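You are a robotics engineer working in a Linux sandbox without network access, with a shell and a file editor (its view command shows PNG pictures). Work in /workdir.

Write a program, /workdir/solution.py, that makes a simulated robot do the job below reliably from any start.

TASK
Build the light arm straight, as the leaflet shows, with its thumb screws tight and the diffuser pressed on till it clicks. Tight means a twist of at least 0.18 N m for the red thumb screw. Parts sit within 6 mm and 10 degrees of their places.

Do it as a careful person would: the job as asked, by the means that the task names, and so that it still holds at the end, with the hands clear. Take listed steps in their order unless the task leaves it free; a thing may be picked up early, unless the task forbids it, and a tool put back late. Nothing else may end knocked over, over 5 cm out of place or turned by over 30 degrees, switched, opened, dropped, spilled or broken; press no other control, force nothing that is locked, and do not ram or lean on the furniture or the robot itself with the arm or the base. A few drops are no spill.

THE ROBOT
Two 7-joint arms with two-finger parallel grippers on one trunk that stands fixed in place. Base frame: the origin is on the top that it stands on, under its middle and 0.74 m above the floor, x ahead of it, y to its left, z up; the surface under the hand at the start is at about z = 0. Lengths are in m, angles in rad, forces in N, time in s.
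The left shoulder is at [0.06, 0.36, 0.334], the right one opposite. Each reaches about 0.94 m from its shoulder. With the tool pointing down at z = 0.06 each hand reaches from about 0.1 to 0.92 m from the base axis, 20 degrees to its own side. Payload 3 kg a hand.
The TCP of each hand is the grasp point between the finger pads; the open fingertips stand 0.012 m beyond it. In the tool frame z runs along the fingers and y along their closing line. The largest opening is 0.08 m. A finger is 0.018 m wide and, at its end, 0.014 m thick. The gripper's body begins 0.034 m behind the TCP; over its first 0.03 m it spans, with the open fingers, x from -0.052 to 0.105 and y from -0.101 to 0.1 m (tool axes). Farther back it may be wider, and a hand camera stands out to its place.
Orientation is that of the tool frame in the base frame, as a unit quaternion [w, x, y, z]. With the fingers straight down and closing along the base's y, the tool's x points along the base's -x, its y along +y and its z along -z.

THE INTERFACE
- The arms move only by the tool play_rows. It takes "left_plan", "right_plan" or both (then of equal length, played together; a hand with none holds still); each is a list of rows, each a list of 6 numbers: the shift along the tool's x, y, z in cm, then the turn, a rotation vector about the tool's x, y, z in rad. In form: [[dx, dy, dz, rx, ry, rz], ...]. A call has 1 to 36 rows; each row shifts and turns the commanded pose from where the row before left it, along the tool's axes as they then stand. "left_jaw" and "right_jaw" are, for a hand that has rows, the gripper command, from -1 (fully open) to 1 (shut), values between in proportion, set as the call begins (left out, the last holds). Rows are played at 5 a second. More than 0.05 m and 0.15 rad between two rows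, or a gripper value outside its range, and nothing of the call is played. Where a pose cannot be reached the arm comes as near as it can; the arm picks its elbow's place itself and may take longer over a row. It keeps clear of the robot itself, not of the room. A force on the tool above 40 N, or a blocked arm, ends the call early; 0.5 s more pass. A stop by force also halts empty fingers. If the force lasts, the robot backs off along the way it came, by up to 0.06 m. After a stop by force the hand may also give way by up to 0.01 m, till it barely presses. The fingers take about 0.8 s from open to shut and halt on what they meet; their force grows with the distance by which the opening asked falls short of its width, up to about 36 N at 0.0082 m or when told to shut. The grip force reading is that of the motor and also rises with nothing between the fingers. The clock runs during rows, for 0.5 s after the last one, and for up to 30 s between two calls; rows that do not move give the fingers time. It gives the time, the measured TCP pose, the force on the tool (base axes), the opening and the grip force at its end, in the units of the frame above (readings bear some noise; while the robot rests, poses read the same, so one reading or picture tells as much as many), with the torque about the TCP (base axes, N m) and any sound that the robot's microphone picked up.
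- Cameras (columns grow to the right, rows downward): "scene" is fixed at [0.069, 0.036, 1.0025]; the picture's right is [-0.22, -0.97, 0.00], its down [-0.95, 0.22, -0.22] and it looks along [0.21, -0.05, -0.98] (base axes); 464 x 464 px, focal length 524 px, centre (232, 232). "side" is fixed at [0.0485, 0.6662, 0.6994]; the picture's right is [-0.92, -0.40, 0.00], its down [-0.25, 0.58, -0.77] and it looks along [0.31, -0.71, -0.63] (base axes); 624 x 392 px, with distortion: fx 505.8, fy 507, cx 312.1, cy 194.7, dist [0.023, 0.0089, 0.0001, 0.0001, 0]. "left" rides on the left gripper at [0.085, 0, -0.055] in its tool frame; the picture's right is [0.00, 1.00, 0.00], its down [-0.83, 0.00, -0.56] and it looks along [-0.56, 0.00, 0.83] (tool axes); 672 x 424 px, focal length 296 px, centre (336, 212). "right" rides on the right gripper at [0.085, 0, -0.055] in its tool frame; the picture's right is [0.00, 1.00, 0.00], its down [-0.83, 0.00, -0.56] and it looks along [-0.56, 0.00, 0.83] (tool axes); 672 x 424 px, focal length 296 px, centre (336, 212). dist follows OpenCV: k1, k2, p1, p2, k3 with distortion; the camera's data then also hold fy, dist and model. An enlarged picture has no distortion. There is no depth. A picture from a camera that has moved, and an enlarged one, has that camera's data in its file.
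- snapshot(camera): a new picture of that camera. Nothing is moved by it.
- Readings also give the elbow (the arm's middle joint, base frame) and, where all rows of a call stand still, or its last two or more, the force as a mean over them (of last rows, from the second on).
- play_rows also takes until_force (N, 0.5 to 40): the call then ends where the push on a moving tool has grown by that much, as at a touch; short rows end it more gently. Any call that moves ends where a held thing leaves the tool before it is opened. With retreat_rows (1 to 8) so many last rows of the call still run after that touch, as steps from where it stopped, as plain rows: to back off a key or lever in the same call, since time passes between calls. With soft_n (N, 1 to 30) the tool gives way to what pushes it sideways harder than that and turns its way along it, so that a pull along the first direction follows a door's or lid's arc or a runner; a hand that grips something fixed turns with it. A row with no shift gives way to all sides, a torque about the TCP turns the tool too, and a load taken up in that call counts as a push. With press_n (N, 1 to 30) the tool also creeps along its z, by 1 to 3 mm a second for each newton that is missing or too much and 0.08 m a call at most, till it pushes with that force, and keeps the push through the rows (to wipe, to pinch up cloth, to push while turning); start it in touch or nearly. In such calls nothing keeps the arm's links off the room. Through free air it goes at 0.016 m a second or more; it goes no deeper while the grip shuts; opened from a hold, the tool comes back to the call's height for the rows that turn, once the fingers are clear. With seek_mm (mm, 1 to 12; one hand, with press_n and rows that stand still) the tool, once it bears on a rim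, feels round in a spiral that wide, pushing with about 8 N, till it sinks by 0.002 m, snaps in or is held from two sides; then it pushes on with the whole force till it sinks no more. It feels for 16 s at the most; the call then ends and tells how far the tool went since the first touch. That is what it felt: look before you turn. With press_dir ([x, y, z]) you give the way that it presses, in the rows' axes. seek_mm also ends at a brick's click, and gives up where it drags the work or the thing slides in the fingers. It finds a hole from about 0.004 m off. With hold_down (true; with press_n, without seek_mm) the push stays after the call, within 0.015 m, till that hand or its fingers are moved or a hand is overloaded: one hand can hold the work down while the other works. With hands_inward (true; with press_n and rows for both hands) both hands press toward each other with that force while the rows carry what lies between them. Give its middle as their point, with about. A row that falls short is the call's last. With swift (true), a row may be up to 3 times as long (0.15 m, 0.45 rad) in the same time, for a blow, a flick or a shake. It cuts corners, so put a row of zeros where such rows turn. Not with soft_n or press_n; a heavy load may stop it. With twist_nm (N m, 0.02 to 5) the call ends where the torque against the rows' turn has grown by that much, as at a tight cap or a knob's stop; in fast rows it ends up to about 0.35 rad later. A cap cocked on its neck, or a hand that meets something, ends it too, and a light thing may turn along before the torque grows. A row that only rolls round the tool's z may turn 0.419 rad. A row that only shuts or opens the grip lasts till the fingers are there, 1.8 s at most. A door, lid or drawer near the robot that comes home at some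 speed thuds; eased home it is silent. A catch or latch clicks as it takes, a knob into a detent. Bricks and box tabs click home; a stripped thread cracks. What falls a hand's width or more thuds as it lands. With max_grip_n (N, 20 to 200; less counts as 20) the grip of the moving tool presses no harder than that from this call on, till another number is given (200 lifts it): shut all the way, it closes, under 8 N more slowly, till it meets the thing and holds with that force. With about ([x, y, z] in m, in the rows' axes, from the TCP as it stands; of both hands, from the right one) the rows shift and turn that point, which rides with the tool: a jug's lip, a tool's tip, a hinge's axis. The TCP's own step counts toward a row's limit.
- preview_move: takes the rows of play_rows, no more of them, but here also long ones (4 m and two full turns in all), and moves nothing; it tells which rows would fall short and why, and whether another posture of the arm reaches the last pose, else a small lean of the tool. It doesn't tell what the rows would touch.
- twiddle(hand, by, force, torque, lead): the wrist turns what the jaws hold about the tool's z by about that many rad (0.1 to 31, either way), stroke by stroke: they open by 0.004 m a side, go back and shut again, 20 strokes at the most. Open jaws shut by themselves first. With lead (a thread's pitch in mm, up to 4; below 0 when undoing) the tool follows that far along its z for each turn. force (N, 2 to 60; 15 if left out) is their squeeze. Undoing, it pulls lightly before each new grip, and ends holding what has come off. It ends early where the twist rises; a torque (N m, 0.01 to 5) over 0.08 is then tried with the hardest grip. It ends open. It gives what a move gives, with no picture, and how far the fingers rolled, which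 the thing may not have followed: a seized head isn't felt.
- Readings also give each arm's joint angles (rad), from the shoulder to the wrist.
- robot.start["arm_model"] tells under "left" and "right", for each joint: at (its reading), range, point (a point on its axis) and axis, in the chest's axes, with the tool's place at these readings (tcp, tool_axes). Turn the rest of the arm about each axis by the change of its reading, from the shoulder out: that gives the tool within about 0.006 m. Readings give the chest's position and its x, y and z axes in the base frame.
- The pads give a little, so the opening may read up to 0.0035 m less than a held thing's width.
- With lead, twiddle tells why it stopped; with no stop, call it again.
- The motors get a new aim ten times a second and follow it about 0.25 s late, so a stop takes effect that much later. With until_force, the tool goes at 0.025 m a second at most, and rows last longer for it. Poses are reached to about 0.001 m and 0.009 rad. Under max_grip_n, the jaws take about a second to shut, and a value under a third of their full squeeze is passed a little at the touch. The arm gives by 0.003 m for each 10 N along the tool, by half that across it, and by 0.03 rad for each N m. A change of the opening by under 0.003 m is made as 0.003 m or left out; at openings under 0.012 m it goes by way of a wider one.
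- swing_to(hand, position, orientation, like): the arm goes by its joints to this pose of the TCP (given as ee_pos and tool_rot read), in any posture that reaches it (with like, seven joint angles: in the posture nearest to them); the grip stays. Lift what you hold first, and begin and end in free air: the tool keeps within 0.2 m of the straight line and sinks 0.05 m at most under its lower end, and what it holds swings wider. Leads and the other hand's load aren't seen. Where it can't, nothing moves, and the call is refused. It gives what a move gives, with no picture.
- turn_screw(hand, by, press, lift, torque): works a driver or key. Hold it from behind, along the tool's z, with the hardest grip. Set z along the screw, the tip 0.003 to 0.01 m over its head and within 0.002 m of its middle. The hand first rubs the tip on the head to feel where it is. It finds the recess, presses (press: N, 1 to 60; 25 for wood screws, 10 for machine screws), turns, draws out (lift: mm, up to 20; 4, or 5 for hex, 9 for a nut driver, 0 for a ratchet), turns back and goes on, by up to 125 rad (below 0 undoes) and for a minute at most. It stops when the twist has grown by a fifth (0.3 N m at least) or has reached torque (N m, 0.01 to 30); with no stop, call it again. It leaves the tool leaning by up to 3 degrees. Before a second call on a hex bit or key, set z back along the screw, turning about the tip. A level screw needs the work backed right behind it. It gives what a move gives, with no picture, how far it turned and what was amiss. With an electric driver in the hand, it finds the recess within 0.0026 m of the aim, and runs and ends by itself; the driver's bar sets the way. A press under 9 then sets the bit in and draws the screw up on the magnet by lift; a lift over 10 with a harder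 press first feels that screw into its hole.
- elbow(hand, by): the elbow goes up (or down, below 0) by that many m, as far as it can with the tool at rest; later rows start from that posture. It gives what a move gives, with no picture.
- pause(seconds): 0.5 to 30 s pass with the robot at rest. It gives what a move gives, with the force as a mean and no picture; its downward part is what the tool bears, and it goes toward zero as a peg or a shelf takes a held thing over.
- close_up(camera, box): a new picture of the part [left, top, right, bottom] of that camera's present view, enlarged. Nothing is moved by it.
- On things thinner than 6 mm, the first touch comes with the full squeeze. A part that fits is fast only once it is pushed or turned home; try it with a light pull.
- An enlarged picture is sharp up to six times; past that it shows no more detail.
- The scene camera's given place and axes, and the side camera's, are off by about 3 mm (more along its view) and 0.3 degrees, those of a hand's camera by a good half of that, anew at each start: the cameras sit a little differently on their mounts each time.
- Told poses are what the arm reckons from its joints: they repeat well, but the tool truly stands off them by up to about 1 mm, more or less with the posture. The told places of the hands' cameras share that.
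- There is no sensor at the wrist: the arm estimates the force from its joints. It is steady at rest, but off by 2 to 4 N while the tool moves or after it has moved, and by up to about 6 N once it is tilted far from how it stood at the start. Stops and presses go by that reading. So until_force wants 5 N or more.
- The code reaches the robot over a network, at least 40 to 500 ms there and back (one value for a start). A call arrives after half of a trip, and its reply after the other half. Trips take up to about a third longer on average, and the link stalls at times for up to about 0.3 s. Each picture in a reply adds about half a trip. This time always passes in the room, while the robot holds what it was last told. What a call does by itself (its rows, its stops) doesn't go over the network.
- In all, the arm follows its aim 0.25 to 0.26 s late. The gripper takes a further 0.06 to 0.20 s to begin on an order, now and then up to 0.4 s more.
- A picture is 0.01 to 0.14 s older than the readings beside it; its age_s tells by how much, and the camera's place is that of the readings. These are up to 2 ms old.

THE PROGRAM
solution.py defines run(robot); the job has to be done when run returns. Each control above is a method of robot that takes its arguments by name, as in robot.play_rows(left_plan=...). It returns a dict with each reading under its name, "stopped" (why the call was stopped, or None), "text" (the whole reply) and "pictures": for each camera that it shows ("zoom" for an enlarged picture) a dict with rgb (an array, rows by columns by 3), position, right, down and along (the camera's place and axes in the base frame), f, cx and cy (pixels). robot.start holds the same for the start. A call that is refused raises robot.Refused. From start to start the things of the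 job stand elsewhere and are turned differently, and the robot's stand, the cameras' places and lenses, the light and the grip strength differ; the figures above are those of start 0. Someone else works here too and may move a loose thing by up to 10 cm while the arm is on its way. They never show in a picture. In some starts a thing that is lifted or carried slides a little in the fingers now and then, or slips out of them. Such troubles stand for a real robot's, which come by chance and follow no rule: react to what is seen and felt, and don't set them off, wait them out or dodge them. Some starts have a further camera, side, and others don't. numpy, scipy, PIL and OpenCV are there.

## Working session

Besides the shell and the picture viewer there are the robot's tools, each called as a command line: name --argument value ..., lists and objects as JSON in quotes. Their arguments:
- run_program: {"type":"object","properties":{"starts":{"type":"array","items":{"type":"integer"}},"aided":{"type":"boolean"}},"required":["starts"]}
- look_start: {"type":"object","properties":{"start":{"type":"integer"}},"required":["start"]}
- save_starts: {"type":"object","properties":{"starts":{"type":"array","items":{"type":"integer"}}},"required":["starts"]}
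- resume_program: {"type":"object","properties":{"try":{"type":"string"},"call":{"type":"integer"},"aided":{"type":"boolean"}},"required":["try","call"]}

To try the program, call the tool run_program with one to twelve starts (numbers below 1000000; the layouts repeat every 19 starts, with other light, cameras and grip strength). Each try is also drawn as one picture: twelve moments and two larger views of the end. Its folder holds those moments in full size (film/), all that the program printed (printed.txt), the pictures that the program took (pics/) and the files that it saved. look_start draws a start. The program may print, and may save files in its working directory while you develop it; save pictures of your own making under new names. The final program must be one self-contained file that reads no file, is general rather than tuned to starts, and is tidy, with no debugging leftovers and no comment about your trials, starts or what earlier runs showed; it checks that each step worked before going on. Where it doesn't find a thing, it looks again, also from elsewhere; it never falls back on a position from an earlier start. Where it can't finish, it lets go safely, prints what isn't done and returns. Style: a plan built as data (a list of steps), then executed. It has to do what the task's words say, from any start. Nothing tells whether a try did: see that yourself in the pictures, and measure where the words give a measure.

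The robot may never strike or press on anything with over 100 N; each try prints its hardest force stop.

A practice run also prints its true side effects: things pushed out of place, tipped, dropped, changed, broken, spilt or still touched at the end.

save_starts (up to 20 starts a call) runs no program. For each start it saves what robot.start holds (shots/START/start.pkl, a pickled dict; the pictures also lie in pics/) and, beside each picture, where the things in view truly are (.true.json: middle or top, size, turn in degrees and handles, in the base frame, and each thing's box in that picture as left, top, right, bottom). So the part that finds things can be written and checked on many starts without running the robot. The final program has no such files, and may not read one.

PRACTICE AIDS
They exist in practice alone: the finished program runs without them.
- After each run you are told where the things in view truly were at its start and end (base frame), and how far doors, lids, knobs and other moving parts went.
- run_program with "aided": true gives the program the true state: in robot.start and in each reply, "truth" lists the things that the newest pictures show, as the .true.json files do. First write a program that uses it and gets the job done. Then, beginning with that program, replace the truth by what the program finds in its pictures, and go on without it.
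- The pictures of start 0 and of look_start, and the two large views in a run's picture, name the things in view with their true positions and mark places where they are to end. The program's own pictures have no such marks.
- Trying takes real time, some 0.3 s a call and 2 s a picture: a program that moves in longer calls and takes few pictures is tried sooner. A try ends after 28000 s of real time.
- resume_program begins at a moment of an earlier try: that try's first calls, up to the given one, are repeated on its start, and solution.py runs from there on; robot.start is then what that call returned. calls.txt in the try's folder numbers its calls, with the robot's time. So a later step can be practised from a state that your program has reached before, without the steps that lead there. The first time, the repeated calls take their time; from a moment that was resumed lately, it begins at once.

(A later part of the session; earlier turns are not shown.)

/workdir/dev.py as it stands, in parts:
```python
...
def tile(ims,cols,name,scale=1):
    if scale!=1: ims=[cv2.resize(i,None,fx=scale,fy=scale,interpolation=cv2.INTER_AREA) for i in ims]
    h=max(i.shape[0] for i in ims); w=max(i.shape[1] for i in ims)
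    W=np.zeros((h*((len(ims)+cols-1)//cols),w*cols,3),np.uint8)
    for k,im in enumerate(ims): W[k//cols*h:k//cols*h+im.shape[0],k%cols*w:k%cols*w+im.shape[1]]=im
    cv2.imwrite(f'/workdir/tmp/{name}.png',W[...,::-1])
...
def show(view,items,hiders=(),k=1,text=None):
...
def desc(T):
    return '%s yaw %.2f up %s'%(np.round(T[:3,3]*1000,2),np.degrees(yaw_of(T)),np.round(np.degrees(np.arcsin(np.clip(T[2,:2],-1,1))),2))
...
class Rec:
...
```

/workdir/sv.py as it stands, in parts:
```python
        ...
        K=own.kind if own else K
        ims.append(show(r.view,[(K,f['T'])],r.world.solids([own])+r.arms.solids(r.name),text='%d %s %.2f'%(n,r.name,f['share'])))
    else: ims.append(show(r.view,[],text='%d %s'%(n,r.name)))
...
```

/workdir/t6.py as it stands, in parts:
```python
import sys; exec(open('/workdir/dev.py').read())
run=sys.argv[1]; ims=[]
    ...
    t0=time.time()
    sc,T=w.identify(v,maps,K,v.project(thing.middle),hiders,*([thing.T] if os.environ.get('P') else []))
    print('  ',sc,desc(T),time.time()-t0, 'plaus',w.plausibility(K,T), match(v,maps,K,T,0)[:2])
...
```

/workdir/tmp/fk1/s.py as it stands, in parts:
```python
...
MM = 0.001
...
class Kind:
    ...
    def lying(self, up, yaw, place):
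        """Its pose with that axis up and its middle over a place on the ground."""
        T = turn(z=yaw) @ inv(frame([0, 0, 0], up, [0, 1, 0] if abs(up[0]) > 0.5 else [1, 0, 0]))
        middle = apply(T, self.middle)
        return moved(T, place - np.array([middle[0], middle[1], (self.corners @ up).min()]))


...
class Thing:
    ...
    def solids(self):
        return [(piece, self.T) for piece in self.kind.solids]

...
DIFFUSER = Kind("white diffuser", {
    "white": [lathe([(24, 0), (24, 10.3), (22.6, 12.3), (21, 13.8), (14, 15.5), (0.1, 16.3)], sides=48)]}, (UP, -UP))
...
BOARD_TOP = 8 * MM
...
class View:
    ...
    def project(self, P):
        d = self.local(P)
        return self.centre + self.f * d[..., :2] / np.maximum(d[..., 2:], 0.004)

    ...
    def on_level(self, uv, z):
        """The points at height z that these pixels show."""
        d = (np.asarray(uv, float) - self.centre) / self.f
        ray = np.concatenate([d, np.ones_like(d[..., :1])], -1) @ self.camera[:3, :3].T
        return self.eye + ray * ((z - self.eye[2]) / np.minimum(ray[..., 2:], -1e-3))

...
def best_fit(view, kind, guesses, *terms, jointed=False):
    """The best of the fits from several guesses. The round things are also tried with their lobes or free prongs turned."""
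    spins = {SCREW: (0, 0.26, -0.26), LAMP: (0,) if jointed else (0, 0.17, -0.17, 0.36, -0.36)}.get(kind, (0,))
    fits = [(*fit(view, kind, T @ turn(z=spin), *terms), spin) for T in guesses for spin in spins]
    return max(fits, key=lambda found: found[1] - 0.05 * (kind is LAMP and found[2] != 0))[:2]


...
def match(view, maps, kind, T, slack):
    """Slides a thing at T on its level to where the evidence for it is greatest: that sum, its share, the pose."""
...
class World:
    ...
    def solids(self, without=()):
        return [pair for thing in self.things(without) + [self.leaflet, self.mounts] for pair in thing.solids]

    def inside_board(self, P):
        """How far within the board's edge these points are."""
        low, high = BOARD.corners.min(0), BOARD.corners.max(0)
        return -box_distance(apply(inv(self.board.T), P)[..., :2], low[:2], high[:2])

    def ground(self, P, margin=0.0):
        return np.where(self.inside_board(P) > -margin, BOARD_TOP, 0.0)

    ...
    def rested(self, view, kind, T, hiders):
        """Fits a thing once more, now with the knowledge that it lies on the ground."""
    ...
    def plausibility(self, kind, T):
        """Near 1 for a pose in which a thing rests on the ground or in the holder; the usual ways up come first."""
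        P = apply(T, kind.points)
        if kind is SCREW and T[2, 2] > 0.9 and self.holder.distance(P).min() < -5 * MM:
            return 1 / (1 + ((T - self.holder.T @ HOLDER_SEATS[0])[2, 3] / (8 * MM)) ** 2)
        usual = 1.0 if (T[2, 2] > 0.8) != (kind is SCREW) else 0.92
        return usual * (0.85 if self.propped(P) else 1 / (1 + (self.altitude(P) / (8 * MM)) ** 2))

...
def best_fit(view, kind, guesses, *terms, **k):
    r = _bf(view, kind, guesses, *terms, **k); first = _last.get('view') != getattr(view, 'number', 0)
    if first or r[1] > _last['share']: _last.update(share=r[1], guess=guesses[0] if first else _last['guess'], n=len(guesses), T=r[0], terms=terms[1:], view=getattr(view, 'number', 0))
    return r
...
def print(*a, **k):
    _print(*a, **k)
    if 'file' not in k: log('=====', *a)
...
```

```bash
cd /workdir && cat src/job.py
```

```text
# ---------------------------------------------------------------- handling
def need(condition, complaint, kind=Trouble):
    if not condition:
        raise kind(complaint)


class Handler:
    """Picks things up, passes them on and puts them down."""

    def __init__(self, robot):
        self.world = World()
        self.arms = Arms(robot, self.world)
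        self.eyes = Eyes(robot, self.arms, self.world)
        self.planner = Planner(self.arms, self.world)

    def holder_of(self, thing):
        return next((hand for hand in HANDS if self.arms.held[hand] is thing), None)

    def present_grasp(self, hand):
        return Grasp(inv(self.arms.hold[hand]), self.arms.opening(hand) + 0.5 * MM)

    @contextmanager
    def over(self, hand, tool, roll=0.0):
        """Brings the hand above a pose, and lifts it again whatever happens there."""
        self.arms.use(hand)
        need(self.arms.go(hand, [above(tool), tool], roll), f"the {hand} arm finds no way there")
        try:
            yield
        finally:
            self.arms.lift(hand)

    def approach(self, hand, tool, slack=0.7 * MM):
        """Moves carefully to a pose where nothing should be in the way."""
        need(not self.arms.line(hand, tool, until_force=10), f"the {hand} hand met something")
        self.arms.settle(hand, tool, slack=slack)

    def lower(self, hand, tool, force):
        """Moves down to a pose or to a touch, and tells how far above the pose the tool ended."""
        self.arms.line(hand, tool, step=0.004, until_force=force)
        return self.arms.tool(hand)[2, 3] - tool[2, 3]

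    def grip(self, hand, thing, grasp):
        arms, opening = self.arms, self.arms.opening(hand)
        arms.jaws(hand, 0, max_grip_n=20 if thing.kind is DIFFUSER else 200)
        if not -4 * MM < arms.opening(hand) - grasp.width < 2 * MM:
            arms.jaws(hand, opening)
            raise Trouble(f"the {hand} hand did not get hold of the {thing.kind.name}")
        thing.T = arms.tool(hand) @ inv(grasp.tool)
        arms.take(hand, thing)

    def release(self, hand, opening):
        self.arms.take(hand, None)
        self.arms.jaws(hand, opening)

    def pick(self, thing, goal):
        """Picks a thing up, unless a last look or a neighbour in the way calls for a new plan."""
        near = [other for other in self.world.loose if thing.distance(other.points).min() < 0.04]
        if not all(other.inspected for other in near):
            self.eyes.inspect(thing)
        visit = self.planner.picking(thing, goal)
        if visit is None:
            others = [other for other in near if other is not thing]
            if others and goal:
                return self.set_aside(min(others, key=lambda other: thing.distance(other.points).min()))
            return self.drag(thing)
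        hand, before = visit.hand, thing.T
        with self.over(hand, visit.tool):
            self.arms.jaws(hand, visit.opening)
            need(self.eyes.refit(hand, thing, tilt=(0.05, 0.05, 0.1)) or self.eyes.recognise(hand, thing),
                 f"the {thing.kind.name} is no longer where it was")
            tool = self.planner.off_ground(carried(visit.tool, thing, before), visit.opening, 3 * MM)
            if not within(gap(tool, visit.tool), 8 * MM, 0.13) or min(self.planner.room(tool, visit.opening, [thing])) < 0.5 * MM:
                return
            self.arms.line(hand, above(tool))
            self.approach(hand, tool)
            self.grip(hand, thing, Grasp(inv(thing.T) @ carried(before @ visit.grasp.tool, thing, before), visit.grasp.width))
            thing.inspected = False
            self.arms.lift(hand)
            if not self.eyes.see_held(hand):
                self.lower(hand, tool, 6)
                self.release(hand, max(visit.opening, self.arms.opening(hand) + NARROW))
                raise Trouble(f"the {thing.kind.name} sat badly in the {hand} hand")

    def drag(self, thing):
        """Draws a thing that no hand can grip into the open."""
        found = self.planner.dragging(thing)
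        need(found, f"no hand can get at the {thing.kind.name}")
        (visit, shift), before = found, thing.middle
        hand = visit.hand
        with self.over(hand, visit.tool):
            self.arms.jaws(hand, 0)
            need(self.eyes.refit(hand, thing, tilt=(0.05, 0.05, 0.1)), f"the {thing.kind.name} is no longer where it was")
            tool = moved(visit.tool, thing.middle - before)
            self.approach(hand, moved(tool, 2 * MM * UP))
            self.arms.shift(hand, shift, step=0.004, press_n=7, press_dir=(-tool[2, :3]).tolist())
            thing.T, thing.inspected = moved(thing.T, shift), False

    def put(self, visit):
        hand = visit.hand
        thing = self.arms.held[hand]
        with self.over(hand, visit.tool):
            before = thing.T
            seen = self.eyes.see_held(hand)
            tool = visit.tool @ inv(self.arms.tool(hand)) @ inv(carried(np.eye(4), thing, before)) @ self.arms.tool(hand)
            self.arms.line(hand, above(tool))
            short = self.lower(hand, moved(tool, -0.7 * MM * UP), 8)
            need(short < 5 * MM or not seen, f"something lies where the {thing.kind.name} should go")
            self.release(hand, visit.opening if seen else max(visit.opening, 0.04))

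    def put_aside(self, hand):
        visit = self.planner.setting_aside(hand, self.arms.held[hand], self.present_grasp(hand))
        need(visit, f"there is no free place for the {self.arms.held[hand].kind.name}")
        self.put(visit)

    def set_aside(self, thing):
        for _ in range(4):
            self.pick(thing, None)
            if hand := self.holder_of(thing):
                return self.put_aside(hand)
        raise Trouble(f"the {thing.kind.name} can't be made out")

    def hand_over(self, giver, goal):
        arms, taker, thing = self.arms, OTHER[giver], self.arms.held[giver]
        other = self.planner.taking_over(giver, thing, self.present_grasp(giver), goal)
        arms.use(giver)
        meetings = self.planner.meeting(giver, self.present_grasp(giver), other)
        if not any(arms.go(giver, [give]) for give in meetings[:3]):
            return self.put_aside(giver)
        need(self.eyes.see_held(giver), f"the {thing.kind.name} sits badly in the {giver} hand")
        other = self.planner.taking_over(giver, thing, self.present_grasp(giver), goal)
        need(other, f"the {thing.kind.name} has slid in the {giver} hand")
        tool = thing.T @ other.tool
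        arms.jaws(taker, other.width + WIDE)
        need(arms.go(taker, [tool @ STEP_BACK, tool]), f"the {taker} hand can't come to the {giver} one")
        leaving, way_out = taker, tool @ STEP_BACK
        try:
            for distance in (0.02, 0):
                before = thing.T
                need(self.eyes.see_offered(taker, thing), f"the {taker} hand does not see the {thing.kind.name}")
                tool = carried(tool, thing, before)
                self.approach(taker, tool @ pose([0, 0, -distance]))
            self.grip(taker, thing, Grasp(inv(thing.T) @ tool, other.width))
            leaving, way_out = giver, arms.aim[giver] @ STEP_BACK
            self.release(giver, arms.opening(giver) + WIDE)
        finally:
            arms.line(leaving, way_out, step=0.012)
            arms.park(leaving)
        need(self.eyes.see_held(taker), f"the {thing.kind.name} sits badly in the {taker} hand")

    def fetch(self, thing, goal):
        """Gets a thing into a hand that can bring it to its goal, and tells how that hand does so."""
        for _ in range(10):
            hand = self.holder_of(thing)
            if hand is None:
                self.pick(thing, goal)
            elif visit := self.planner.placing([hand], thing, self.present_grasp(hand), goal, drop=2.5 * MM):
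                return visit
            elif self.planner.taking_over(hand, thing, self.present_grasp(hand), goal):
                self.hand_over(hand, goal)
            else:
                self.put_aside(hand)
        raise Trouble(f"no grip is found that brings the {thing.kind.name} to its place")

    def make_way(self, kind, poses, tools, opening):
        """Looks round, moves what is in the way of these poses of a part and of the hand, and returns the part to use."""
        world = self.world
        self.eyes.survey()
        line = apply(world.board.T, np.linspace([0, 0, 0], [0.22, 0, 0], 23))
        parts = [thing for thing in world.loose if thing.kind is kind]
        need(parts, f"no {kind.name} is to be found")
        part = min(parts, key=lambda thing: thing.distance(line).min() + 0.1 * self.arms.whim() - bool(self.holder_of(thing)))
        blockers = [thing for thing in world.loose if thing is not part and not self.holder_of(thing) and (
            any(Thing(kind, T).distance(thing.points).min() < 10 * MM for T in poses)
            or any(hand_distance(tool, opening, thing.points) < 2.5 * MM for tool in tools))]
        for hand in HANDS:
            held = self.arms.held[hand]
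            if held and (blockers or held is not part or self.arms.failures > 2 or not self.eyes.see_held(hand)):
                self.put_aside(hand)
        for thing in blockers:
            self.set_aside(thing)
        return part


# ---------------------------------------------------------------- the job
RUN_UP = 25 * MM
SLIDE_HEIGHT = 20.5 * MM
SCREW_ENTRY = 12 * MM
SHANK = 17 * MM
TORQUE, PITCH = 0.27, 0.8
DIFFUSER_SEAT = 14 * MM
CLICK_FORCES = (32, 38)
KNOB_GRASP = Grasp(tool_down([0, 0, 0.5 * MM], 0), 25.4 * MM)
SLIDER = "left"


def flat(T):
    """A pose laid flat on the board."""
    return pose([*T[:2, 3], BOARD_TOP]) @ turn(z=yaw_of(T))


class Builder(Handler):
    """The steps of the job. Each one checks its own result."""

    def links(self):
        return [thing for thing in self.world.built if thing.kind not in (SCREW, DIFFUSER)]

    def seat(self, base, kind):
        """The pose of a part that is joined to this one and keeps the light arm straight."""
        joint = flat(base.hole(base.kind.fork))[:3, 3]
        return frame(joint, UP, apply(self.world.board.T, [0.25, 0, 0]) - joint) @ pose([-kind.plug, 0, 0])

    def measure(self, hand, link, *terms):
        """Measures a part that lies flat on the board. False if it is not there."""
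        link.T = flat(link.T)
        self.arms.note_hold(link)
        return self.eyes.refit(hand, link, *terms)

    def misfit(self, base, part):
        """How far a part's hinge hole and its heading are from where they should be."""
        seat = Thing(part.kind, self.seat(base, part.kind))
        return gap(flat(seat.hole(part.kind.plug)), flat(part.hole(part.kind.plug)))

    def steer(self, base, part, lead):
        """Slides the held part on the board till it lies in line, this far out of its seat."""
        arms, seat = self.arms, self.seat(base, part.kind)
        there = seat @ pose([lead, 0, 0]) @ inv(flat(part.T)) @ arms.tool(SLIDER)
        tool = flat(there @ turn(y=np.pi)) @ tool_down([0, 0, SLIDE_HEIGHT], 0)
        if not arms.line(SLIDER, tool, step=0.003, until_force=15):
            arms.settle(SLIDER, tool, seat[:3, 0], 0.35 * MM)

    def get_ready(self):
        arms = self.arms
        for hand in HANDS:
            arms.shift(hand, max(0, PARKED[hand][2, 3] - arms.tool(hand)[2, 3]) * UP)
        for hand in HANDS:
            self.eyes.calibrate(hand)
        self.eyes.measure_grip(self.eyes.find_board())

    def slide_in(self, kind):
        """Lays an arm or the lamp before the open joint, and slides its prongs in."""
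        arms, base = self.arms, self.links()[-1]
        grasp = Grasp(tool_down([0, 0, SLIDE_HEIGHT], 0), (46 if kind is LAMP else 15.4) * MM)
        lane = [self.seat(base, kind) @ pose([x, 0, 0]) for x in (0, RUN_UP)]
        part = self.make_way(kind, lane, [T @ grasp.tool for T in lane], grasp.width + WIDE)
        if not self.holder_of(part):
            self.eyes.inspect(part)
        x, y, z = apply(inv(lane[0]), part.T[:3, 3])
        if not (-3 * MM < x < RUN_UP + 5 * MM and np.hypot(y, z) < 8 * MM and gap(part.T, lane[0])[1] < 0.2):
            self.put(self.fetch(part, Goal(lane[1:], MOST_LEAN)))
        with self.over(SLIDER, flat(part.T) @ grasp.tool):
            opening = grasp.width + (NARROW if kind is LAMP else WIDE)
            arms.jaws(SLIDER, opening)
            need(self.measure(SLIDER, part, 4 * MM, (0.004, 0.004, 0.1)), f"the {kind.name} does not lie before the joint")
            need(self.measure(SLIDER, base), f"the {base.kind.name} is not in its place")
            tool = flat(part.T) @ grasp.tool
            arms.line(SLIDER, above(tool))
            self.approach(SLIDER, tool, 0.4 * MM)
            self.grip(SLIDER, part, grasp)
            try:
                self.join(base, part)
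            finally:
                self.release(SLIDER, opening)
        part.inspected = False
        need(self.measure(SLIDER, part) and self.measure(SLIDER, base) and within(self.misfit(base, part), 2 * MM, 0.02),
             f"the {kind.name} does not sit right in its joint")
        self.world.mount(part)

    def join(self, base, part):
        need(self.measure(SLIDER, part, 2 * MM), f"the {part.kind.name} sits badly in the hand")
        self.measure(SLIDER, base, 1 * MM, (0.002, 0.002, 0.005))
        lead = apply(inv(self.seat(base, part.kind)), part.T[:3, 3])[0]
        self.steer(base, part, lead)
        for _ in range(4):
            self.steer(base, part, 0)
            self.measure(SLIDER, part, 2 * MM)
            if within(self.misfit(base, part), 0.6 * MM, 0.01):
                return
        if not within(self.misfit(base, part), 3 * MM, 0.2):
            self.steer(base, part, RUN_UP)
            raise Trouble(f"the {part.kind.name} does not slide into its joint")

    def standing(self, depth):
        """The pose of a screw whose tip is this deep in the last joint."""
        part = self.links()[-1]
        return pose(part.hole(part.kind.plug)[:3, 3] + (SCREW_LENGTH - depth) * UP)

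    def check_joint(self, hand):
        base, part = self.links()[-2:]
        need(self.measure(hand, part) and within(self.misfit(base, part), 5 * MM, 0.03),
             f"the {part.kind.name} has shifted in its joint", Undone)

    def insert(self, kind):
        """Stands a thumb screw in the last joint."""
        arms, poses = self.arms, spun(self.standing(SCREW_ENTRY))
        screw = self.make_way(kind, [], [T @ KNOB_GRASP.tool for T in poses], KNOB_GRASP.width + WIDE)
        visit = self.fetch(screw, Goal(poses, 0.26))
        hand = visit.hand

        def tool_for(depth):
            return frame(self.standing(depth)[:3, 3], UP, screw.T[:3, 0]) @ inv(arms.hold[hand])

        with self.over(hand, visit.tool):
            self.check_joint(hand)
            for aside in (0, 1.2 * MM, -1.2 * MM):
                for height in (15 * MM, 4 * MM):
                    need(self.eyes.see_held(hand), f"the {kind.name} sits badly in the {hand} hand")
                    self.approach(hand, tool_for(-height))
                self.measure(hand, self.links()[-1], 1.5 * MM)
                arms.settle(hand, tool_for(-4 * MM) @ pose([aside, 0, 0]), slack=0.35 * MM)
                if self.lower(hand, moved(arms.aim[hand], -(SCREW_ENTRY + 5 * MM) * UP), 7) < 4.5 * MM:
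                    self.release(hand, visit.opening)
                    return self.world.mount(screw)
                arms.line(hand, tool_for(-15 * MM))
            raise Undone(f"the {kind.name} does not go into the joint")

    def tighten(self, kind):
        """Turns the screw in the last joint till it is tight."""
        arms, screw, part = self.arms, self.world.built[-1], self.links()[-1]
        visit = self.planner.placing(HANDS, screw, KNOB_GRASP, Goal(spun(self.standing(SCREW_ENTRY)), 0.1))
        need(visit, f"no hand can get at the {kind.name}")
        hand, reply = visit.hand, {}
        with self.over(hand, visit.tool, roll=0.65):
            arms.jaws(hand, KNOB_GRASP.width + WIDE, max_grip_n=200)
            need(self.measure(hand, part), f"the {part.kind.name} is not in its place")
            need(self.eyes.refit(hand, screw, 5 * MM, (0.03, 0.03, 0.3)), f"the {kind.name} is not in the joint", Undone)
            top = [*self.standing(0)[:2, 3], screw.T[2, 3] + KNOB_GRASP.tool[2, 3]]
            self.approach(hand, pose(top, visit.tool[:3, :3]))
            for _ in range(4):
                reply = arms.call("twiddle", hand=hand, by=20, torque=TORQUE, lead=PITCH)
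                arms.aim[hand] = arms.tool(hand)
                if reply["stopped"]:
                    break
        need("torque" in (reply["stopped"] or ""), f"the {kind.name} does not get tight")
        screw.T = self.standing(SHANK)
        need(self.measure(hand, part) and self.eyes.refit(hand, screw, 5 * MM, (0.01, 0.01, 0.3))
             and screw.T[2, 3] - self.standing(SHANK)[2, 3] < 2.5 * MM, f"the {kind.name} is not down on the joint")
        screw.T = frame(self.standing(SHANK)[:3, 3], UP, screw.T[:3, 0])
        self.world.weld()

    def cap(self, kind):
        """Sets the diffuser on the lamp."""
        arms, lamp = self.arms, self.links()[-1]
        poses = spun(lamp.T @ pose(DIFFUSER_SEAT * UP))
        diffuser = self.make_way(kind, poses[:1], [poses[0] @ tool_down([0, 0, 14 * MM], 0)], 48 * MM + WIDE)
        visit = self.fetch(diffuser, Goal(poses, 0.6))
        hand = visit.hand

        def tool_for(height):
            return frame(lamp.T[:3, 3] + (DIFFUSER_SEAT + height) * UP, UP, diffuser.T[:3, 0]) @ inv(arms.hold[hand])

        with self.over(hand, visit.tool):
            need(self.measure(hand, lamp), f"the {lamp.kind.name} is not in its place")
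            need(self.eyes.see_held(hand), f"the {kind.name} sits badly in the {hand} hand")
            for aside in (0, 1.5 * MM, -1.5 * MM):
                self.approach(hand, tool_for(10 * MM) @ pose([aside, 0, 0]), 0.45 * MM)
                if self.lower(hand, moved(arms.aim[hand], -13 * MM * UP), 8) < 6.5 * MM:
                    self.release(hand, visit.opening)
                    return self.world.mount(diffuser)
                arms.line(hand, tool_for(15 * MM))
            raise Trouble(f"the {kind.name} does not go over the lamp's rim")

    def press(self, kind):
        """Presses the diffuser on till it clicks."""
        arms, diffuser, lamp = self.arms, self.world.built[-1], self.links()[-1]
        fingertips = Grasp(tool_down([0, 0, 28 * MM], 0), 0)
        visit = self.planner.placing(HANDS, diffuser, fingertips, Goal(spun(lamp.T @ pose(DIFFUSER_SEAT * UP)), 0.1))
        need(visit, f"no hand can get at the {kind.name}")
        hand = visit.hand
        with self.over(hand, visit.tool):
            arms.jaws(hand, 0)
            need(self.eyes.refit(hand, diffuser, 3 * MM, (0.05, 0.05, 0.03)), f"the {kind.name} is not on the lamp", Undone)
            tool, before = pose(apply(diffuser.T, fingertips.tool[:3, 3]), visit.tool[:3, :3]), diffuser.T
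            for force in CLICK_FORCES:
                self.approach(hand, moved(tool, 8 * MM * UP))
                self.lower(hand, moved(tool, -17 * MM * UP), force)
                if clicked := "snap" in arms.heard or "click" in arms.heard:
                    break
        seated = self.eyes.refit(hand, diffuser, 3 * MM, (0.05, 0.05, 0.03)) and diffuser.T[2, 2] > 0.998
        sunk = seated and before[2, 3] - diffuser.T[2, 3] > 0.8 * MM
        need(clicked or sunk, f"the {kind.name} does not click on", Undone)

    def recover(self):
        """Makes ready for another try."""
        for thing in self.world.loose:
            thing.inspected = False

    def withdraw(self):
        """Puts down what is still held and takes the hands clear."""
        for hand in HANDS:
            if self.arms.held[hand]:
                self.put_aside(hand)
        for hand in HANDS:
            self.arms.park(hand)


PLAN = [
    ("find the board and the hand grip", Builder.get_ready),
    ("slide the long blue arm into the grip", Builder.slide_in, BLUE),
    ("stand the first thumb screw in its joint", Builder.insert, SCREW),
    ("tighten the first thumb screw", Builder.tighten, SCREW),
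    ("slide the short gold arm into the blue one", Builder.slide_in, GOLD),
    ("stand the second thumb screw in its joint", Builder.insert, SCREW),
    ("tighten the second thumb screw", Builder.tighten, SCREW),
    ("slide the lamp into the gold arm", Builder.slide_in, LAMP),
    ("stand the third thumb screw in its joint", Builder.insert, SCREW),
    ("tighten the third thumb screw", Builder.tighten, SCREW),
    ("set the diffuser on the lamp", Builder.cap, DIFFUSER),
    ("press the diffuser on till it clicks", Builder.press, DIFFUSER),
]
MOST_TRIES = 12


def run(robot):
    builder, done, tries = Builder(robot), 0, [0] * len(PLAN)
    while done < len(PLAN) and tries[done] < MOST_TRIES:
        words, action, *arguments = PLAN[done]
        builder.arms.failures = tries[done]
        try:
            action(builder, *arguments)
            print("Done:", words)
            done += 1
            builder.arms.start_afresh()
        except (Trouble, robot.Refused) as trouble:
            print(f"Trying to {words}: {trouble}")
            tries[done] += 1
            if isinstance(trouble, Undone):
                builder.world.unmount()
                done -= 1
            builder.recover()
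    for _ in range(3):
        try:
            builder.withdraw()
            break
        except (Trouble, robot.Refused) as trouble:
            print("Trying to take the hands clear:", trouble)
    for words, *_ in PLAN[done:]:
        print("Not done:", words)
```

```bash
cd /workdir && cat src/grasps.py src/kin.py
```

```text
# ---------------------------------------------------------------- grasps
MOST_LEAN = 0.8
LEAST_SPREAD = 1.53
WIDE, NARROW = 14 * MM, 7 * MM
STEP_BACK = pose([0, 0, -0.06])
FINGERTIP = 13.5 * MM
DETOUR = {"direct": 0.0, "hand over": 1.5, "set aside": 5.0}


@dataclass(eq=False)
class Grasp:
    """The tool's pose in the frame of a thing that it holds, and the width between the pads."""
    tool: np.ndarray
    width: float
    cost: float = 0.0


@dataclass
class Visit:
    """A pose for a hand close to the table, with the opening that it has room for."""
    hand: str
    tool: np.ndarray
    opening: float
    cost: float
    grasp: Grasp


@dataclass
class Goal:
    """The poses at which a thing may be put, and how far the tool may lean there."""
    poses: list
    lean: float


def lean_of(tool):
    return np.arccos(np.clip(-tool[2, 2], -1, 1))


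def strain(grasp, tool):
    return grasp.cost + 2 * lean_of(tool) ** 2


def carried(tool, thing, before):
    """A tool pose that was meant for a thing as it lay before, for the thing as it lies now."""
    now = frame(thing.T[:3, 3], thing.T[:3, 2], before[:3, 0]) if thing.kind in (SCREW, DIFFUSER) else thing.T
    return now @ inv(before) @ tool


def spun(T, count=12):
    return [T @ turn(z=k * 2 * np.pi / count) for k in range(count)]


def pinches(kind, up):
    """Where a thing can be pinched: middle (mm), closing line, width (mm), how far past the TCP the middle lies (mm), cost."""
    level = np.arctan2(up[1], up[0]) + np.pi / 2
    all_round = [np.array([np.cos(a), np.sin(a), 0]) for a in level + np.arange(6) * np.pi / 6]
    if kind is SCREW:
        for across in all_round if abs(up[2]) > 0.9 else all_round[:1]:
            yield (0, 0, -6), across, 25.4, (7, 3, 9.5), 0
            for z in (-26, -24, -22):
                yield (0, 0, z), across, 10, (4, 6, 8), 0.1 * (z + 26)
        yield (0, 0, -6), UP, 12, (18.5,), 0
    elif kind is DIFFUSER:
        for across in all_round:
            yield (0, 0, 5.6), across, 48, (8.2, 6.5, 10.5), 0
    elif kind is LAMP:
        for a in np.radians([0, -25, 25, -50, 50]):
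            yield (0, 0, 7), np.array([np.sin(a), np.cos(a), 0]), 46, (7.3, 9.5, 13.3), 0.3 * abs(a)
        yield (-36, 0, 12.5), np.array([0, 1, 0]), 16, (6, 9), 0.6
    else:
        for x in np.array([0, -0.5, 0.5, -1, 1]) * (kind.fork / MM - 18):
            yield (x, 0, 8.75), np.array([0, 1, 0]), 15.4, (6, 8.5, 11.5), 0.015 * abs(x)
            yield (x, 0, 8.75), UP, 17.5, (7, 9), 0.015 * abs(x)


def grasps(kind, up, least_spread=0.0, most_spread=MOST_LEAN):
    """The grasps on a thing that come at it within these angles of a direction in its frame."""
    for middle, closing, width, depths, cost in pinches(kind, up):
        first = -UP if abs(closing[2]) < 0.5 else unit(up[2] * UP - up + 1e-6)
        for angle in np.radians(np.arange(0, 360, 10)):
            z = rot(closing * angle) @ first
            if least_spread <= np.arccos(np.clip(-z @ up, -1, 1)) <= most_spread:
                for side in (1, -1):
                    for rank, depth in enumerate(depths):
                        tool = frame((np.array(middle) - depth * z) * MM, z, np.cross(side * closing, z))
                        knob_hidden = kind is SCREW and tool[2, 0] < -0.5 and middle[2] < -KNOB / MM
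                        yield Grasp(tool, width * MM, cost + 0.15 * rank + 0.8 * knob_hidden)


def clears_itself(kind, grasp):
    return hand_distance(grasp.tool, grasp.width + 4 * MM, kind.points) > 1.4 * MM


def leeway(tool, opening, thing):
    """How near the hand comes to the thing that it has come for, on its way down to this pose."""
    return min(hand_distance(moved(tool, height * way_up(tool)), opening, thing.points) for height in np.arange(0, 25, 4) * MM)


def hands_fit(a, b):
    """Whether two hands have room to hold a thing with these grasps at once."""
    return all(hand_distance(one.tool, one.width + spare, hand_points(other.tool, other.width + spare)) > 2 * MM
               and hand_distance(one.tool, one.width, apply(other.tool, BODY_POINTS)) > 8 * MM
               for one, other in ((a, b), (b, a)) for spare in (0, WIDE))


class Planner:
    """Works out how to take, pass on and put down things."""

    def __init__(self, arms, world):
        self.arms, self.world = arms, world

    def ground_gap(self, tool, opening):
        P = hand_points(tool, opening)
        return (P[:, 2] - self.world.ground(P, 2 * MM)).min()

    def off_ground(self, tool, opening, most):
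        """The pose raised, by this much at most, till the fingertips are clear of the ground."""
        return moved(tool, np.clip(1.7 * MM - self.ground_gap(tool, opening), 0, most) * UP)

    def room(self, tool, opening, without):
        """How near the hand comes to the ground, and to other things, on its way down to this pose."""
        world = self.world
        others = np.vstack([thing.points for thing in world.things(without) if thing not in self.arms.held.values()])
        P, ground = hand_points(tool, opening), self.ground_gap(tool, opening)
        least = min(world.leaflet.distance(P).min() - 2 * MM, world.mounts.distance(P).min() - 4 * MM)
        for height in (0, 8 * MM, 16 * MM, 28 * MM, 40 * MM):
            if min(ground, least) > 0:
                least = min(least, hand_distance(moved(tool, height * way_up(tool)), opening, others))
        return ground, least

    def visits(self, hands, tool, grasp, thing):
        """The ways in which these hands can come to a pose from above."""
        for spare, cost in ((WIDE, 0), (NARROW, 0.4)):
            ground, least = self.room(tool, grasp.width + spare, [thing])
            if ground > 1.2 * MM and least > (4 if cost == 0 else 1.5) * MM:
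                cost += strain(grasp, tool) + (2 * MM / least) ** 2 + (1 * MM / ground) ** 2
                return [Visit(hand, tool, grasp.width + spare, cost + 0.5 * found[1] + self.arms.whim(), grasp) for hand in hands
                        if (found := self.arms.postures(hand, [above(tool), tool], alone=True))]
        return []

    def placing(self, hands, thing, grasp, goal, enough=7, drop=0.0):
        """The best way to bring a thing that is held so to its goal, or to this drop above it at most; or None."""
        found = []
        for tool in sorted((T @ grasp.tool for T in goal.poses), key=lambda tool: tool[0, 0]):
            if lean_of(tool) <= goal.lean and len(found) < enough:
                found += self.visits(hands, self.off_ground(tool, grasp.width + WIDE, drop), grasp, thing)
        return min(found, key=lambda visit: visit.cost, default=None)

    def taking_over(self, giver, thing, grasp, goal):
        """The grasp with which the other hand can take a held thing over and bring it to its goal, or None."""
        up = goal.poses[0][2, :3]
        options = [other for other in grasps(thing.kind, -grasp.tool[:3, 2], LEAST_SPREAD, np.pi)
                   if -other.tool[:3, 2] @ up >= np.cos(goal.lean)
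                   and (thing.kind.fork or abs(other.tool[:3, 1] @ grasp.tool[:3, 1]) > 0.95)]
        for other in sorted(options, key=lambda other: other.cost + 3 * np.arccos(min(1, -other.tool[:3, 2] @ up))):
            if (hands_fit(grasp, other) and clears_itself(thing.kind, other)
                    and self.placing([OTHER[giver]], thing, other, goal, 1)):
                return other
        return None

    def onward(self, visit, thing, goal, route):
        """What it costs to go on from a pick by this route, or None."""
        if route == "direct":
            place = self.placing([visit.hand], thing, visit.grasp, goal, 2)
            return place and place.cost
        if route == "hand over":
            other = self.taking_over(visit.hand, thing, visit.grasp, goal)
            if not (other and self.meeting(visit.hand, visit.grasp, other)):
                return None
            return 0.5 + other.cost + 3 * lean_of(goal.poses[0] @ other.tool)
        return 0.5

    def descents(self, tool, grasp, thing):
        """The visits to a pose round a thing on which the open fingers get past the thing itself."""
        if not clears_itself(thing.kind, grasp) or leeway(tool, grasp.width + WIDE, thing) < MM:
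            return []
        return [replace(visit, cost=visit.cost + (1.5 * MM / spare) ** 2) for visit in self.visits(HANDS, tool, grasp, thing)
                if (spare := leeway(tool, visit.opening, thing)) > MM]

    def picking(self, thing, goal):
        """The best way to pick a thing up, in view of what is to become of it; or None."""
        up, options = thing.T[2, :3], []
        for grasp in grasps(thing.kind, up):
            slope = np.arcsin(grasp.tool[:3, 1] @ up)
            for righted in (0, slope / 2, slope) if thing.kind is SCREW and 0.1 < abs(slope) < 0.4 else (0,):
                options.append((Grasp(grasp.tool, grasp.width, grasp.cost + 4 * abs(righted)),
                                thing.T @ grasp.tool @ turn(x=righted)))
        options.sort(key=lambda option: strain(*option))
        best, least, visits = None, np.inf, {}
        for route, detour in DETOUR.items() if goal else [("set aside", 0)]:
            rated = 0
            for grasp, tool in options:
                if strain(grasp, tool) + detour + 0.9 > least or rated >= 12:
                    break
                lean = goal and lean_of(goal.poses[0] @ grasp.tool)
                if route == "direct" and lean > goal.lean or route == "hand over" and lean < LEAST_SPREAD - goal.lean:
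                    continue
                if grasp not in visits:
                    visits[grasp] = self.descents(tool, grasp, thing)
                for visit in visits[grasp]:
                    if (rest := self.onward(visit, thing, goal, route)) is not None:
                        rated += 1
                        if visit.cost + detour + rest < least:
                            best, least = visit, visit.cost + detour + rest
        return best

    def dragging(self, thing):
        """How shut fingers can bear on a thing's top and draw it into the open: a visit and a shift; or None."""
        world, P, options = self.world, thing.points + 2 * MM * UP, []
        around = world.things([thing]) + [world.mounts, world.leaflet]
        spot = apply(thing.T, [0, 0, -30 * MM if thing.kind is SCREW else 8 * MM])
        spot[2] = thing.points[np.linalg.norm((P - spot)[:, :2], axis=1) < 8 * MM, 2].max() + FINGERTIP

        def space(shift, others):
            return min(other.distance(P + shift).min() for other in others)

        shut, tightest = Grasp(np.eye(4), 0), min(space(0, around + [world.board]), MM) - 0.5 * MM
        for heading, length in product(np.arange(12) * np.pi / 6, (0.03, 0.06)):
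            way = np.array([np.cos(heading), np.sin(heading), 0])
            if any(space(part * length * way, around + [world.board]) < tightest for part in np.linspace(0.2, 1, 5)):
                continue
            gain = 40 * min(space(length * way, around), 0.06)
            for tool in [T for lean in (0, 0.3, 0.6) for T in spun(frame(spot, -UP - np.tan(lean) * way, way), 4)]:
                if leeway(moved(tool, MM * UP), 0, thing) > MM:
                    options += [(visit.cost - gain, visit, length * way) for visit in self.visits(HANDS, tool, shut, thing)
                                if self.visits([visit.hand], moved(tool, length * way), shut, thing)]
        return min(options, key=lambda option: option[0])[1:] if options else None

    def meeting(self, giver, grasp, other):
        """Poses for the giving hand at which the other one can take over, best first."""
        a, b = grasp.tool[:3, 2], other.tool[:3, 2]
        downs = [unit(a + b)] if a @ b > -0.875 else [side * unit(np.cross(grasp.tool[:3, 1], a - b)) for side in (1, -1)]
        headings = (np.pi / 2 if giver == "left" else -np.pi / 2) + np.radians([0, -25, 25, -50, 50])
        options = []
        for down, height, heading, bias in product(downs, (0.15, 0.22), headings, (0, -0.3, 0.3)):
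            between = frame((grasp.tool[:3, 3] + other.tool[:3, 3]) / 2, down, a - b)
            T = tool_down([self.world.board.middle[0], 0, height], heading) @ turn(y=bias) @ inv(between)
            give, take = T @ grasp.tool, T @ other.tool
            first = self.arms.postures(giver, [give], alone=True)
            second = first and self.arms.postures(OTHER[giver], [take @ STEP_BACK, take], other=first[0][0])
            if second:
                options.append((first[1] + second[1] + 10 * height + self.arms.whim(), give))
        return [give for _, give in sorted(options, key=lambda option: option[0])]

    def free_places(self, thing):
        """Places on even ground, away from other things, from the leaflet and from where the light arm grows."""
        world, radius = self.world, thing.kind.radius
        P = np.mgrid[0.18:0.46:0.015, -0.33:0.33:0.015, 0:1].reshape(3, -1).T
        line = apply(world.board.T, np.linspace([0, 0, 0], [0.23, 0, 0], 24))
        others = np.vstack([other.points[::5] for other in world.things([thing])])
        free = np.minimum(cKDTree(others[:, :2]).query(P[:, :2])[0], cKDTree(line[:, :2]).query(P[:, :2])[0] - 0.025) - radius
        good = (np.abs(world.inside_board(P)) > radius + 4 * MM) & (world.leaflet.distance(P) > 0.12) & (free > 0.012)
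        merit = np.minimum(free, 0.04) - 0.07 * np.linalg.norm(P - [0.29, 0, 0], axis=1) - 0.3 * np.maximum(0.25 - P[:, 0], 0)
        P[:, 2] = world.ground(P)
        places = []
        for p in P[good][np.argsort(-merit[good])]:
            if all(np.linalg.norm(p - q) > 0.04 for q in places):
                places.append(p)
        return places

    def setting_aside(self, hand, thing, grasp):
        """How to put a held thing on a free place, lying as nearly as it will by itself as the hand allows; or None."""
        up, ups = -grasp.tool[:3, 2], thing.kind.ups
        if thing.kind is SCREW:
            side = up + 0.1 * grasp.tool[:3, 0]
            ups = apply(turn(z=np.arctan2(side[1], side[0])), ups[:3])
        nearest = max(ups, key=lambda axis: axis @ up)
        lean = np.arccos(min(1, nearest @ up))
        for drop, angle in product((2.5 * MM, 12 * MM), (min(lean, MOST_LEAN - 0.02), min(lean, MOST_LEAN) / 2, 0)):
            axis, found = rot(unit(np.cross(up, nearest)) * angle) @ up, []
            for place in self.free_places(thing):
                goal = Goal([thing.kind.lying(axis, yaw, place) for yaw in np.arange(8) * np.pi / 4], MOST_LEAN)
                if len(found) < 4 and (visit := self.placing([hand], thing, grasp, goal, 8, drop)):
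                    found.append((visit.cost + 0.3 * len(found), visit))
            if found:
                return min(found, key=lambda pair: pair[0])[1]
        return None
# ---------------------------------------------------------------- geometry
HANDS = ("left", "right")
UP = np.array([0.0, 0.0, 1.0])


def unit(v):
    v = np.asarray(v, float)
    return v / np.maximum(np.linalg.norm(v, axis=-1, keepdims=True), 1e-12)


def rot(v):
    return Rotation.from_rotvec(v).as_matrix()


def rotvec(R):
    return Rotation.from_matrix(R).as_rotvec()


def pose(p=(0, 0, 0), R=np.eye(3)):
    T = np.eye(4)
    T[:3, :3], T[:3, 3] = R, p
    return T


def turn(x=0.0, y=0.0, z=0.0):
    return pose(R=rot([x, y, z]))


def inv(T):
    return pose(-T[:3, :3].T @ T[:3, 3], T[:3, :3].T)


def apply(T, P):
    return np.asarray(P, float) @ T[:3, :3].T + T[:3, 3]


def moved(T, d):
    return pose(d) @ T


def yaw_of(T):
    return np.arctan2(T[1, 0], T[0, 0])


def wrap(a):
    return (a + np.pi) % (2 * np.pi) - np.pi


def gap(A, B):
    """Distance and angle between two poses."""
    return np.linalg.norm(A[:3, 3] - B[:3, 3]), np.linalg.norm(rotvec(A[:3, :3].T @ B[:3, :3]))


def within(difference, distance, angle):
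    return difference[0] < distance and difference[1] < angle


def frame(p, z, x):
    """The pose at p with this z axis and its x axis as near to x as can be."""
    z = unit(z)
    x = unit(np.asarray(x, float) - np.dot(x, z) * z)
    return pose(p, np.column_stack([x, np.cross(z, x), z]))


def tool_down(p, heading):
    """Fingers straight down, the hand's camera looking along this heading."""
    return frame(p, -UP, [-np.cos(heading), -np.sin(heading), 0])


# ---------------------------------------------------------------- kinematics
# The left arm is the mirror image of the right one.
DH_A = (0, 0, 0, 0.0825, -0.0825, 0, 0.088)
DH_D = (0.333, 0, 0.316, 0, 0.384, 0, 0)
DH_TWIST = np.pi / 2 * np.array([0, -1, 1, 1, -1, 1, 1])
JOINT_SIGN = np.array([1, 1, 1, -1, 1, -1, 1])
JOINT_ZERO = np.array([0, 0, 0, 0, 0, np.pi, np.pi / 4])
JOINT_LOW = np.array([-2.862, -1.727, -2.862, 0.105, -2.862, -0.575, -3.647])
JOINT_HIGH = np.array([2.862, 1.727, 2.862, 3.036, 2.862, 3.124, 2.076])
ARM_BASE = pose([0.06, -0.36, 0.001])
FLANGE = pose([0, 0, 0.207]) @ turn(z=3 * np.pi / 4)
MIRROR = np.diag([1.0, -1.0, 1.0, 1.0])


def joint_frame(i, angle):
    c, s = np.cos(angle), np.sin(angle)
    ca, sa = np.cos(DH_TWIST[i]), np.sin(DH_TWIST[i])
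    T = np.zeros((len(angle), 4, 4))
    T[:, 0, 0], T[:, 0, 1], T[:, 0, 3] = c, -s, DH_A[i]
    T[:, 1, 0], T[:, 1, 1], T[:, 1, 2], T[:, 1, 3] = s * ca, c * ca, -sa, -sa * DH_D[i]
    T[:, 2, 0], T[:, 2, 1], T[:, 2, 2], T[:, 2, 3] = s * sa, c * sa, ca, ca * DH_D[i]
    T[:, 3, 3] = 1
    return T


def link_frames(hand, q):
    """Frames of the base, the seven links and the tool for each row of q."""
    angle = np.atleast_2d(q) * JOINT_SIGN + JOINT_ZERO
    frames = [np.broadcast_to(ARM_BASE, (len(angle), 4, 4))]
    for i in range(7):
        frames.append(frames[-1] @ joint_frame(i, angle[:, i]))
    frames = np.stack(frames + [frames[-1] @ FLANGE], 1)
    if hand == "left":
        frames = MIRROR @ frames
        frames[:, 8] = frames[:, 8] @ MIRROR
    return frames


def tool_at(hand, q):
    return link_frames(hand, q)[0, 8]


def postures(hand, T, last_joint=None):
    """All joint vectors (elbow bent the usual way) that put the tool at T."""
    if hand == "left":
        T = MIRROR @ T @ MIRROR
    if last_joint is None:
        last_joint = np.arange(JOINT_LOW[6], JOINT_HIGH[6], 0.03)
    a7 = np.tile(last_joint + JOINT_ZERO[6], 2)
    branch = np.repeat([1.0, -1.0], len(last_joint))
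    F6 = inv(ARM_BASE) @ T @ inv(FLANGE) @ np.linalg.inv(joint_frame(6, a7))
    to_shoulder = np.einsum("nji,nj->ni", F6[:, :3, :3], [0, 0, DH_D[0]] - F6[:, :3, 3])
    upper, fore = np.hypot(DH_D[2], DH_A[3]), np.hypot(DH_D[4], DH_A[3])
    with np.errstate(invalid="ignore"):
        inner = np.arccos((upper ** 2 + fore ** 2 - (to_shoulder ** 2).sum(1)) / (2 * upper * fore))
        a4 = inner + np.arctan2(DH_D[2], DH_A[3]) + np.arctan2(DH_D[4], DH_A[3]) - 2 * np.pi
        across = DH_A[3] * (1 - np.cos(a4)) - DH_D[2] * np.sin(a4)
        along = DH_A[3] * np.sin(a4) - DH_D[2] * np.cos(a4) - DH_D[4]
        x, y, z = to_shoulder.T
        a6 = np.arctan2(x, y) + branch * np.arccos(along / np.hypot(x, y))
    a5 = np.arctan2(z / across, (x * np.cos(a6) - y * np.sin(a6)) / across)
    ok = np.isfinite(a6)
    F6, a4, a5, a6, a7 = F6[ok], a4[ok], a5[ok], a6[ok], a7[ok]
    lower = joint_frame(3, a4) @ joint_frame(4, a5) @ joint_frame(5, a6)
    R3 = F6[:, :3, :3] @ lower[:, :3, :3].transpose(0, 2, 1)
    found = []
    for s in (1, -1):
        a1 = np.arctan2(s * R3[:, 1, 2], s * R3[:, 0, 2])
        a2 = s * np.arccos(np.clip(R3[:, 2, 2], -1, 1))
        a3 = np.arctan2(s * R3[:, 2, 1], -s * R3[:, 2, 0])
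        found.append((np.column_stack([a1, a2, a3, a4, a5, a6, a7]) - JOINT_ZERO) * JOINT_SIGN)
    middle = (JOINT_LOW + JOINT_HIGH) / 2
    q = middle + wrap(np.vstack(found) - middle)
    return q[((q > JOINT_LOW) & (q < JOINT_HIGH)).all(1)]
```

```bash
cd /workdir && sed -i 's/\*(\[thing.T\] if/*([[thing.T]] if/' t6.py && cat > t8.py <<'EOF'
import sys; exec(open('/workdir/dev.py').read())
run=sys.argv[1]; ims=[]
for n in map(int,sys.argv[2:]):
    r=Rec(run,n); w=r.world; v=r.view; K=DIFFUSER
    thing=[t for t in w.loose if t.kind is K][0]
    hiders=w.solids([thing])+r.arms.solids(r.name)
    maps=w.maps(v,hiders); uv=v.project(thing.middle)
    print(n,'prior',desc(thing.T),thing.T[2,2], 'inside board',w.inside_board(thing.points).min())
    place = v.on_level(uv, BOARD_TOP + 10 * MM); place[2] = w.ground(place)
    G=[match(v,maps,K,K.lying(up,0,place),K.radius) for up in K.ups]
    for name,T0 in zip(('up','down','known'),[g[2] for g in G]+[thing.T]):
        T,share=best_fit(v,K,[T0],hiders,5*MM,(8*MM,8*MM,4*MM),(0.2,)*3)
        T2,s2=w.rested(v,K,T,hiders)
        print('  ',name,desc(T0),'\n       free',desc(T),round(share,2),'\n       rested',desc(T2),round(s2,2),np.round(match(v,maps,K,T2,0)[:2],4),round(w.plausibility(K,T2),2))
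        ims.append(show(v,[(K,T2)],hiders,text='%d %s %.2f'%(n,name,s2)))
    ims.append(np.repeat(((maps['white']+1)*127).astype(np.uint8)[...,None],3,2))
tile(ims,4,'sv',0.7)
EOF
python3 t8.py 023_start57 101 102 105 110
```

```text
101 prior [ 301.15 -203.98    7.92] yaw -4.15 up [-0.07  0.16] 0.9999950284815002 inside board 0.011957422001881102
   up [ 298.96 -197.17    8.  ] yaw 0.00 up [0. 0.] 
       free [ 294.45 -199.88    2.07] yaw 1.91 up [10.19  4.71] 0.74 
       rested [ 297.56 -198.06    8.22] yaw 2.33 up [0.08 0.06] 0.33 [0.0012 0.6511] 1.0
   down [ 304.39 -194.16   24.3 ] yaw 0.00 up [0. 0.] 
       free [ 300.41 -196.8    17.79] yaw -0.61 up [-0.47  0.25] 0.97 
       rested [ 301.27 -196.35   19.19] yaw -2.61 up [-0.07  0.04] 0.96 [0.0011 0.6014] 0.65
   known [ 301.15 -203.98    7.92] yaw -4.15 up [-0.07  0.16] 
       free [ 294.43 -199.89    2.05] yaw -6.91 up [9.34 6.19] 0.74 
       rested [ 297.58 -198.02    8.3 ] yaw -6.90 up [0.07 0.07] 0.33 [0.0012 0.6516] 1.0
102 prior [ 301.27 -196.35   19.19] yaw -2.61 up [-0.07  0.04] -0.9999991335354631 inside board 0.019594231890121383
   up [ 297.36 -198.32    8.  ] yaw 0.00 up [0. 0.] 
       free [ 296.82 -198.76    3.52] yaw -3.55 up [8.24 4.92] 0.71 
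       rested [ 296.74 -198.64    8.11] yaw -3.86 up [0.06 0.04] 0.25 [0.0015 0.7837] 1.0
   down [ 297.36 -198.32   24.3 ] yaw 0.00 up [0. 0.] 
       free [ 295.87 -199.25   15.33] yaw -4.69 up [ 8.06 -5.37] 0.58 
       rested [ 300.26 -196.97   23.65] yaw -4.82 up [ 0.04 -0.03] 0.37 [0.0013 0.6575] 0.91
   known [ 301.27 -196.35   19.19] yaw -2.61 up [-0.07  0.04] 
       free [ 295.47 -199.44   14.3 ] yaw -2.98 up [ 7.47 -4.85] 0.61 
       rested [ 300.26 -196.98   23.63] yaw -4.70 up [ 0.04 -0.03] 0.37 [0.0013 0.6587] 0.91
105 prior [269.05  -0.26  24.67] yaw -0.17 up [0.18 0.28] -0.9999828242525397 inside board 0.020440756386279235
   up [267.69  -0.3    8.  ] yaw 0.00 up [0. 0.] 
       free [261.77  -0.95   1.9 ] yaw -0.21 up [11.16  0.17] 0.76 
       rested [265.62  -0.81   8.29] yaw -1.51 up [0.1  0.02] 0.32 [0.0009 0.5293] 1.0
   down [273.97  -0.29  24.3 ] yaw 0.00 up [0. 0.] 
       free [264.67  -0.99  16.28] yaw -2.11 up [6.01 0.72] 0.64 
       rested [269.77  -0.89  19.27] yaw 1.01 up [-0.06 -0.01] 0.85 [0.0009 0.4876] 0.66
   known [269.05  -0.26  24.67] yaw -0.17 up [0.18 0.28] 
       free [267.95  -0.9   27.03] yaw 0.44 up [0.66 0.04] 0.5 
       rested [267.14  -0.91  25.85] yaw -0.48 up [ 0.04 -0.  ] 0.48 [0.0008 0.4462] 0.89
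110 prior [272.06  -9.19   8.12] yaw -1.01 up [-0.03  0.15] 0.999996323330948 inside board 0.023451559871676797
   up [271.03   6.65   8.  ] yaw 0.00 up [0. 0.] 
       free [271.32   4.7    1.83] yaw -0.79 up [  0.07 -11.17] 0.71 
       rested [271.46   0.49   8.34] yaw -1.80 up [ 0.  -0.1] 0.3 [0.0011 0.6211] 1.0
   down [272.07   1.18  24.3 ] yaw 0.00 up [0. 0.] 
       free [271.42   3.74  16.85] yaw -1.15 up [ 1.3  11.62] 0.54 
       rested [271.34  -3.02  23.98] yaw 0.25 up [0.01 0.09] 0.38 [0.001  0.5367] 0.92
   known [272.06  -9.19   8.12] yaw -1.01 up [-0.03  0.15] 
       free [271.32  -3.39   8.06] yaw 0.71 up [ 0.15 -0.2 ] 0.91 
       rested [271.3   -3.3    7.97] yaw 0.42 up [ 0.02 -0.04] 0.9 [0.001  0.5882] 1.0
```

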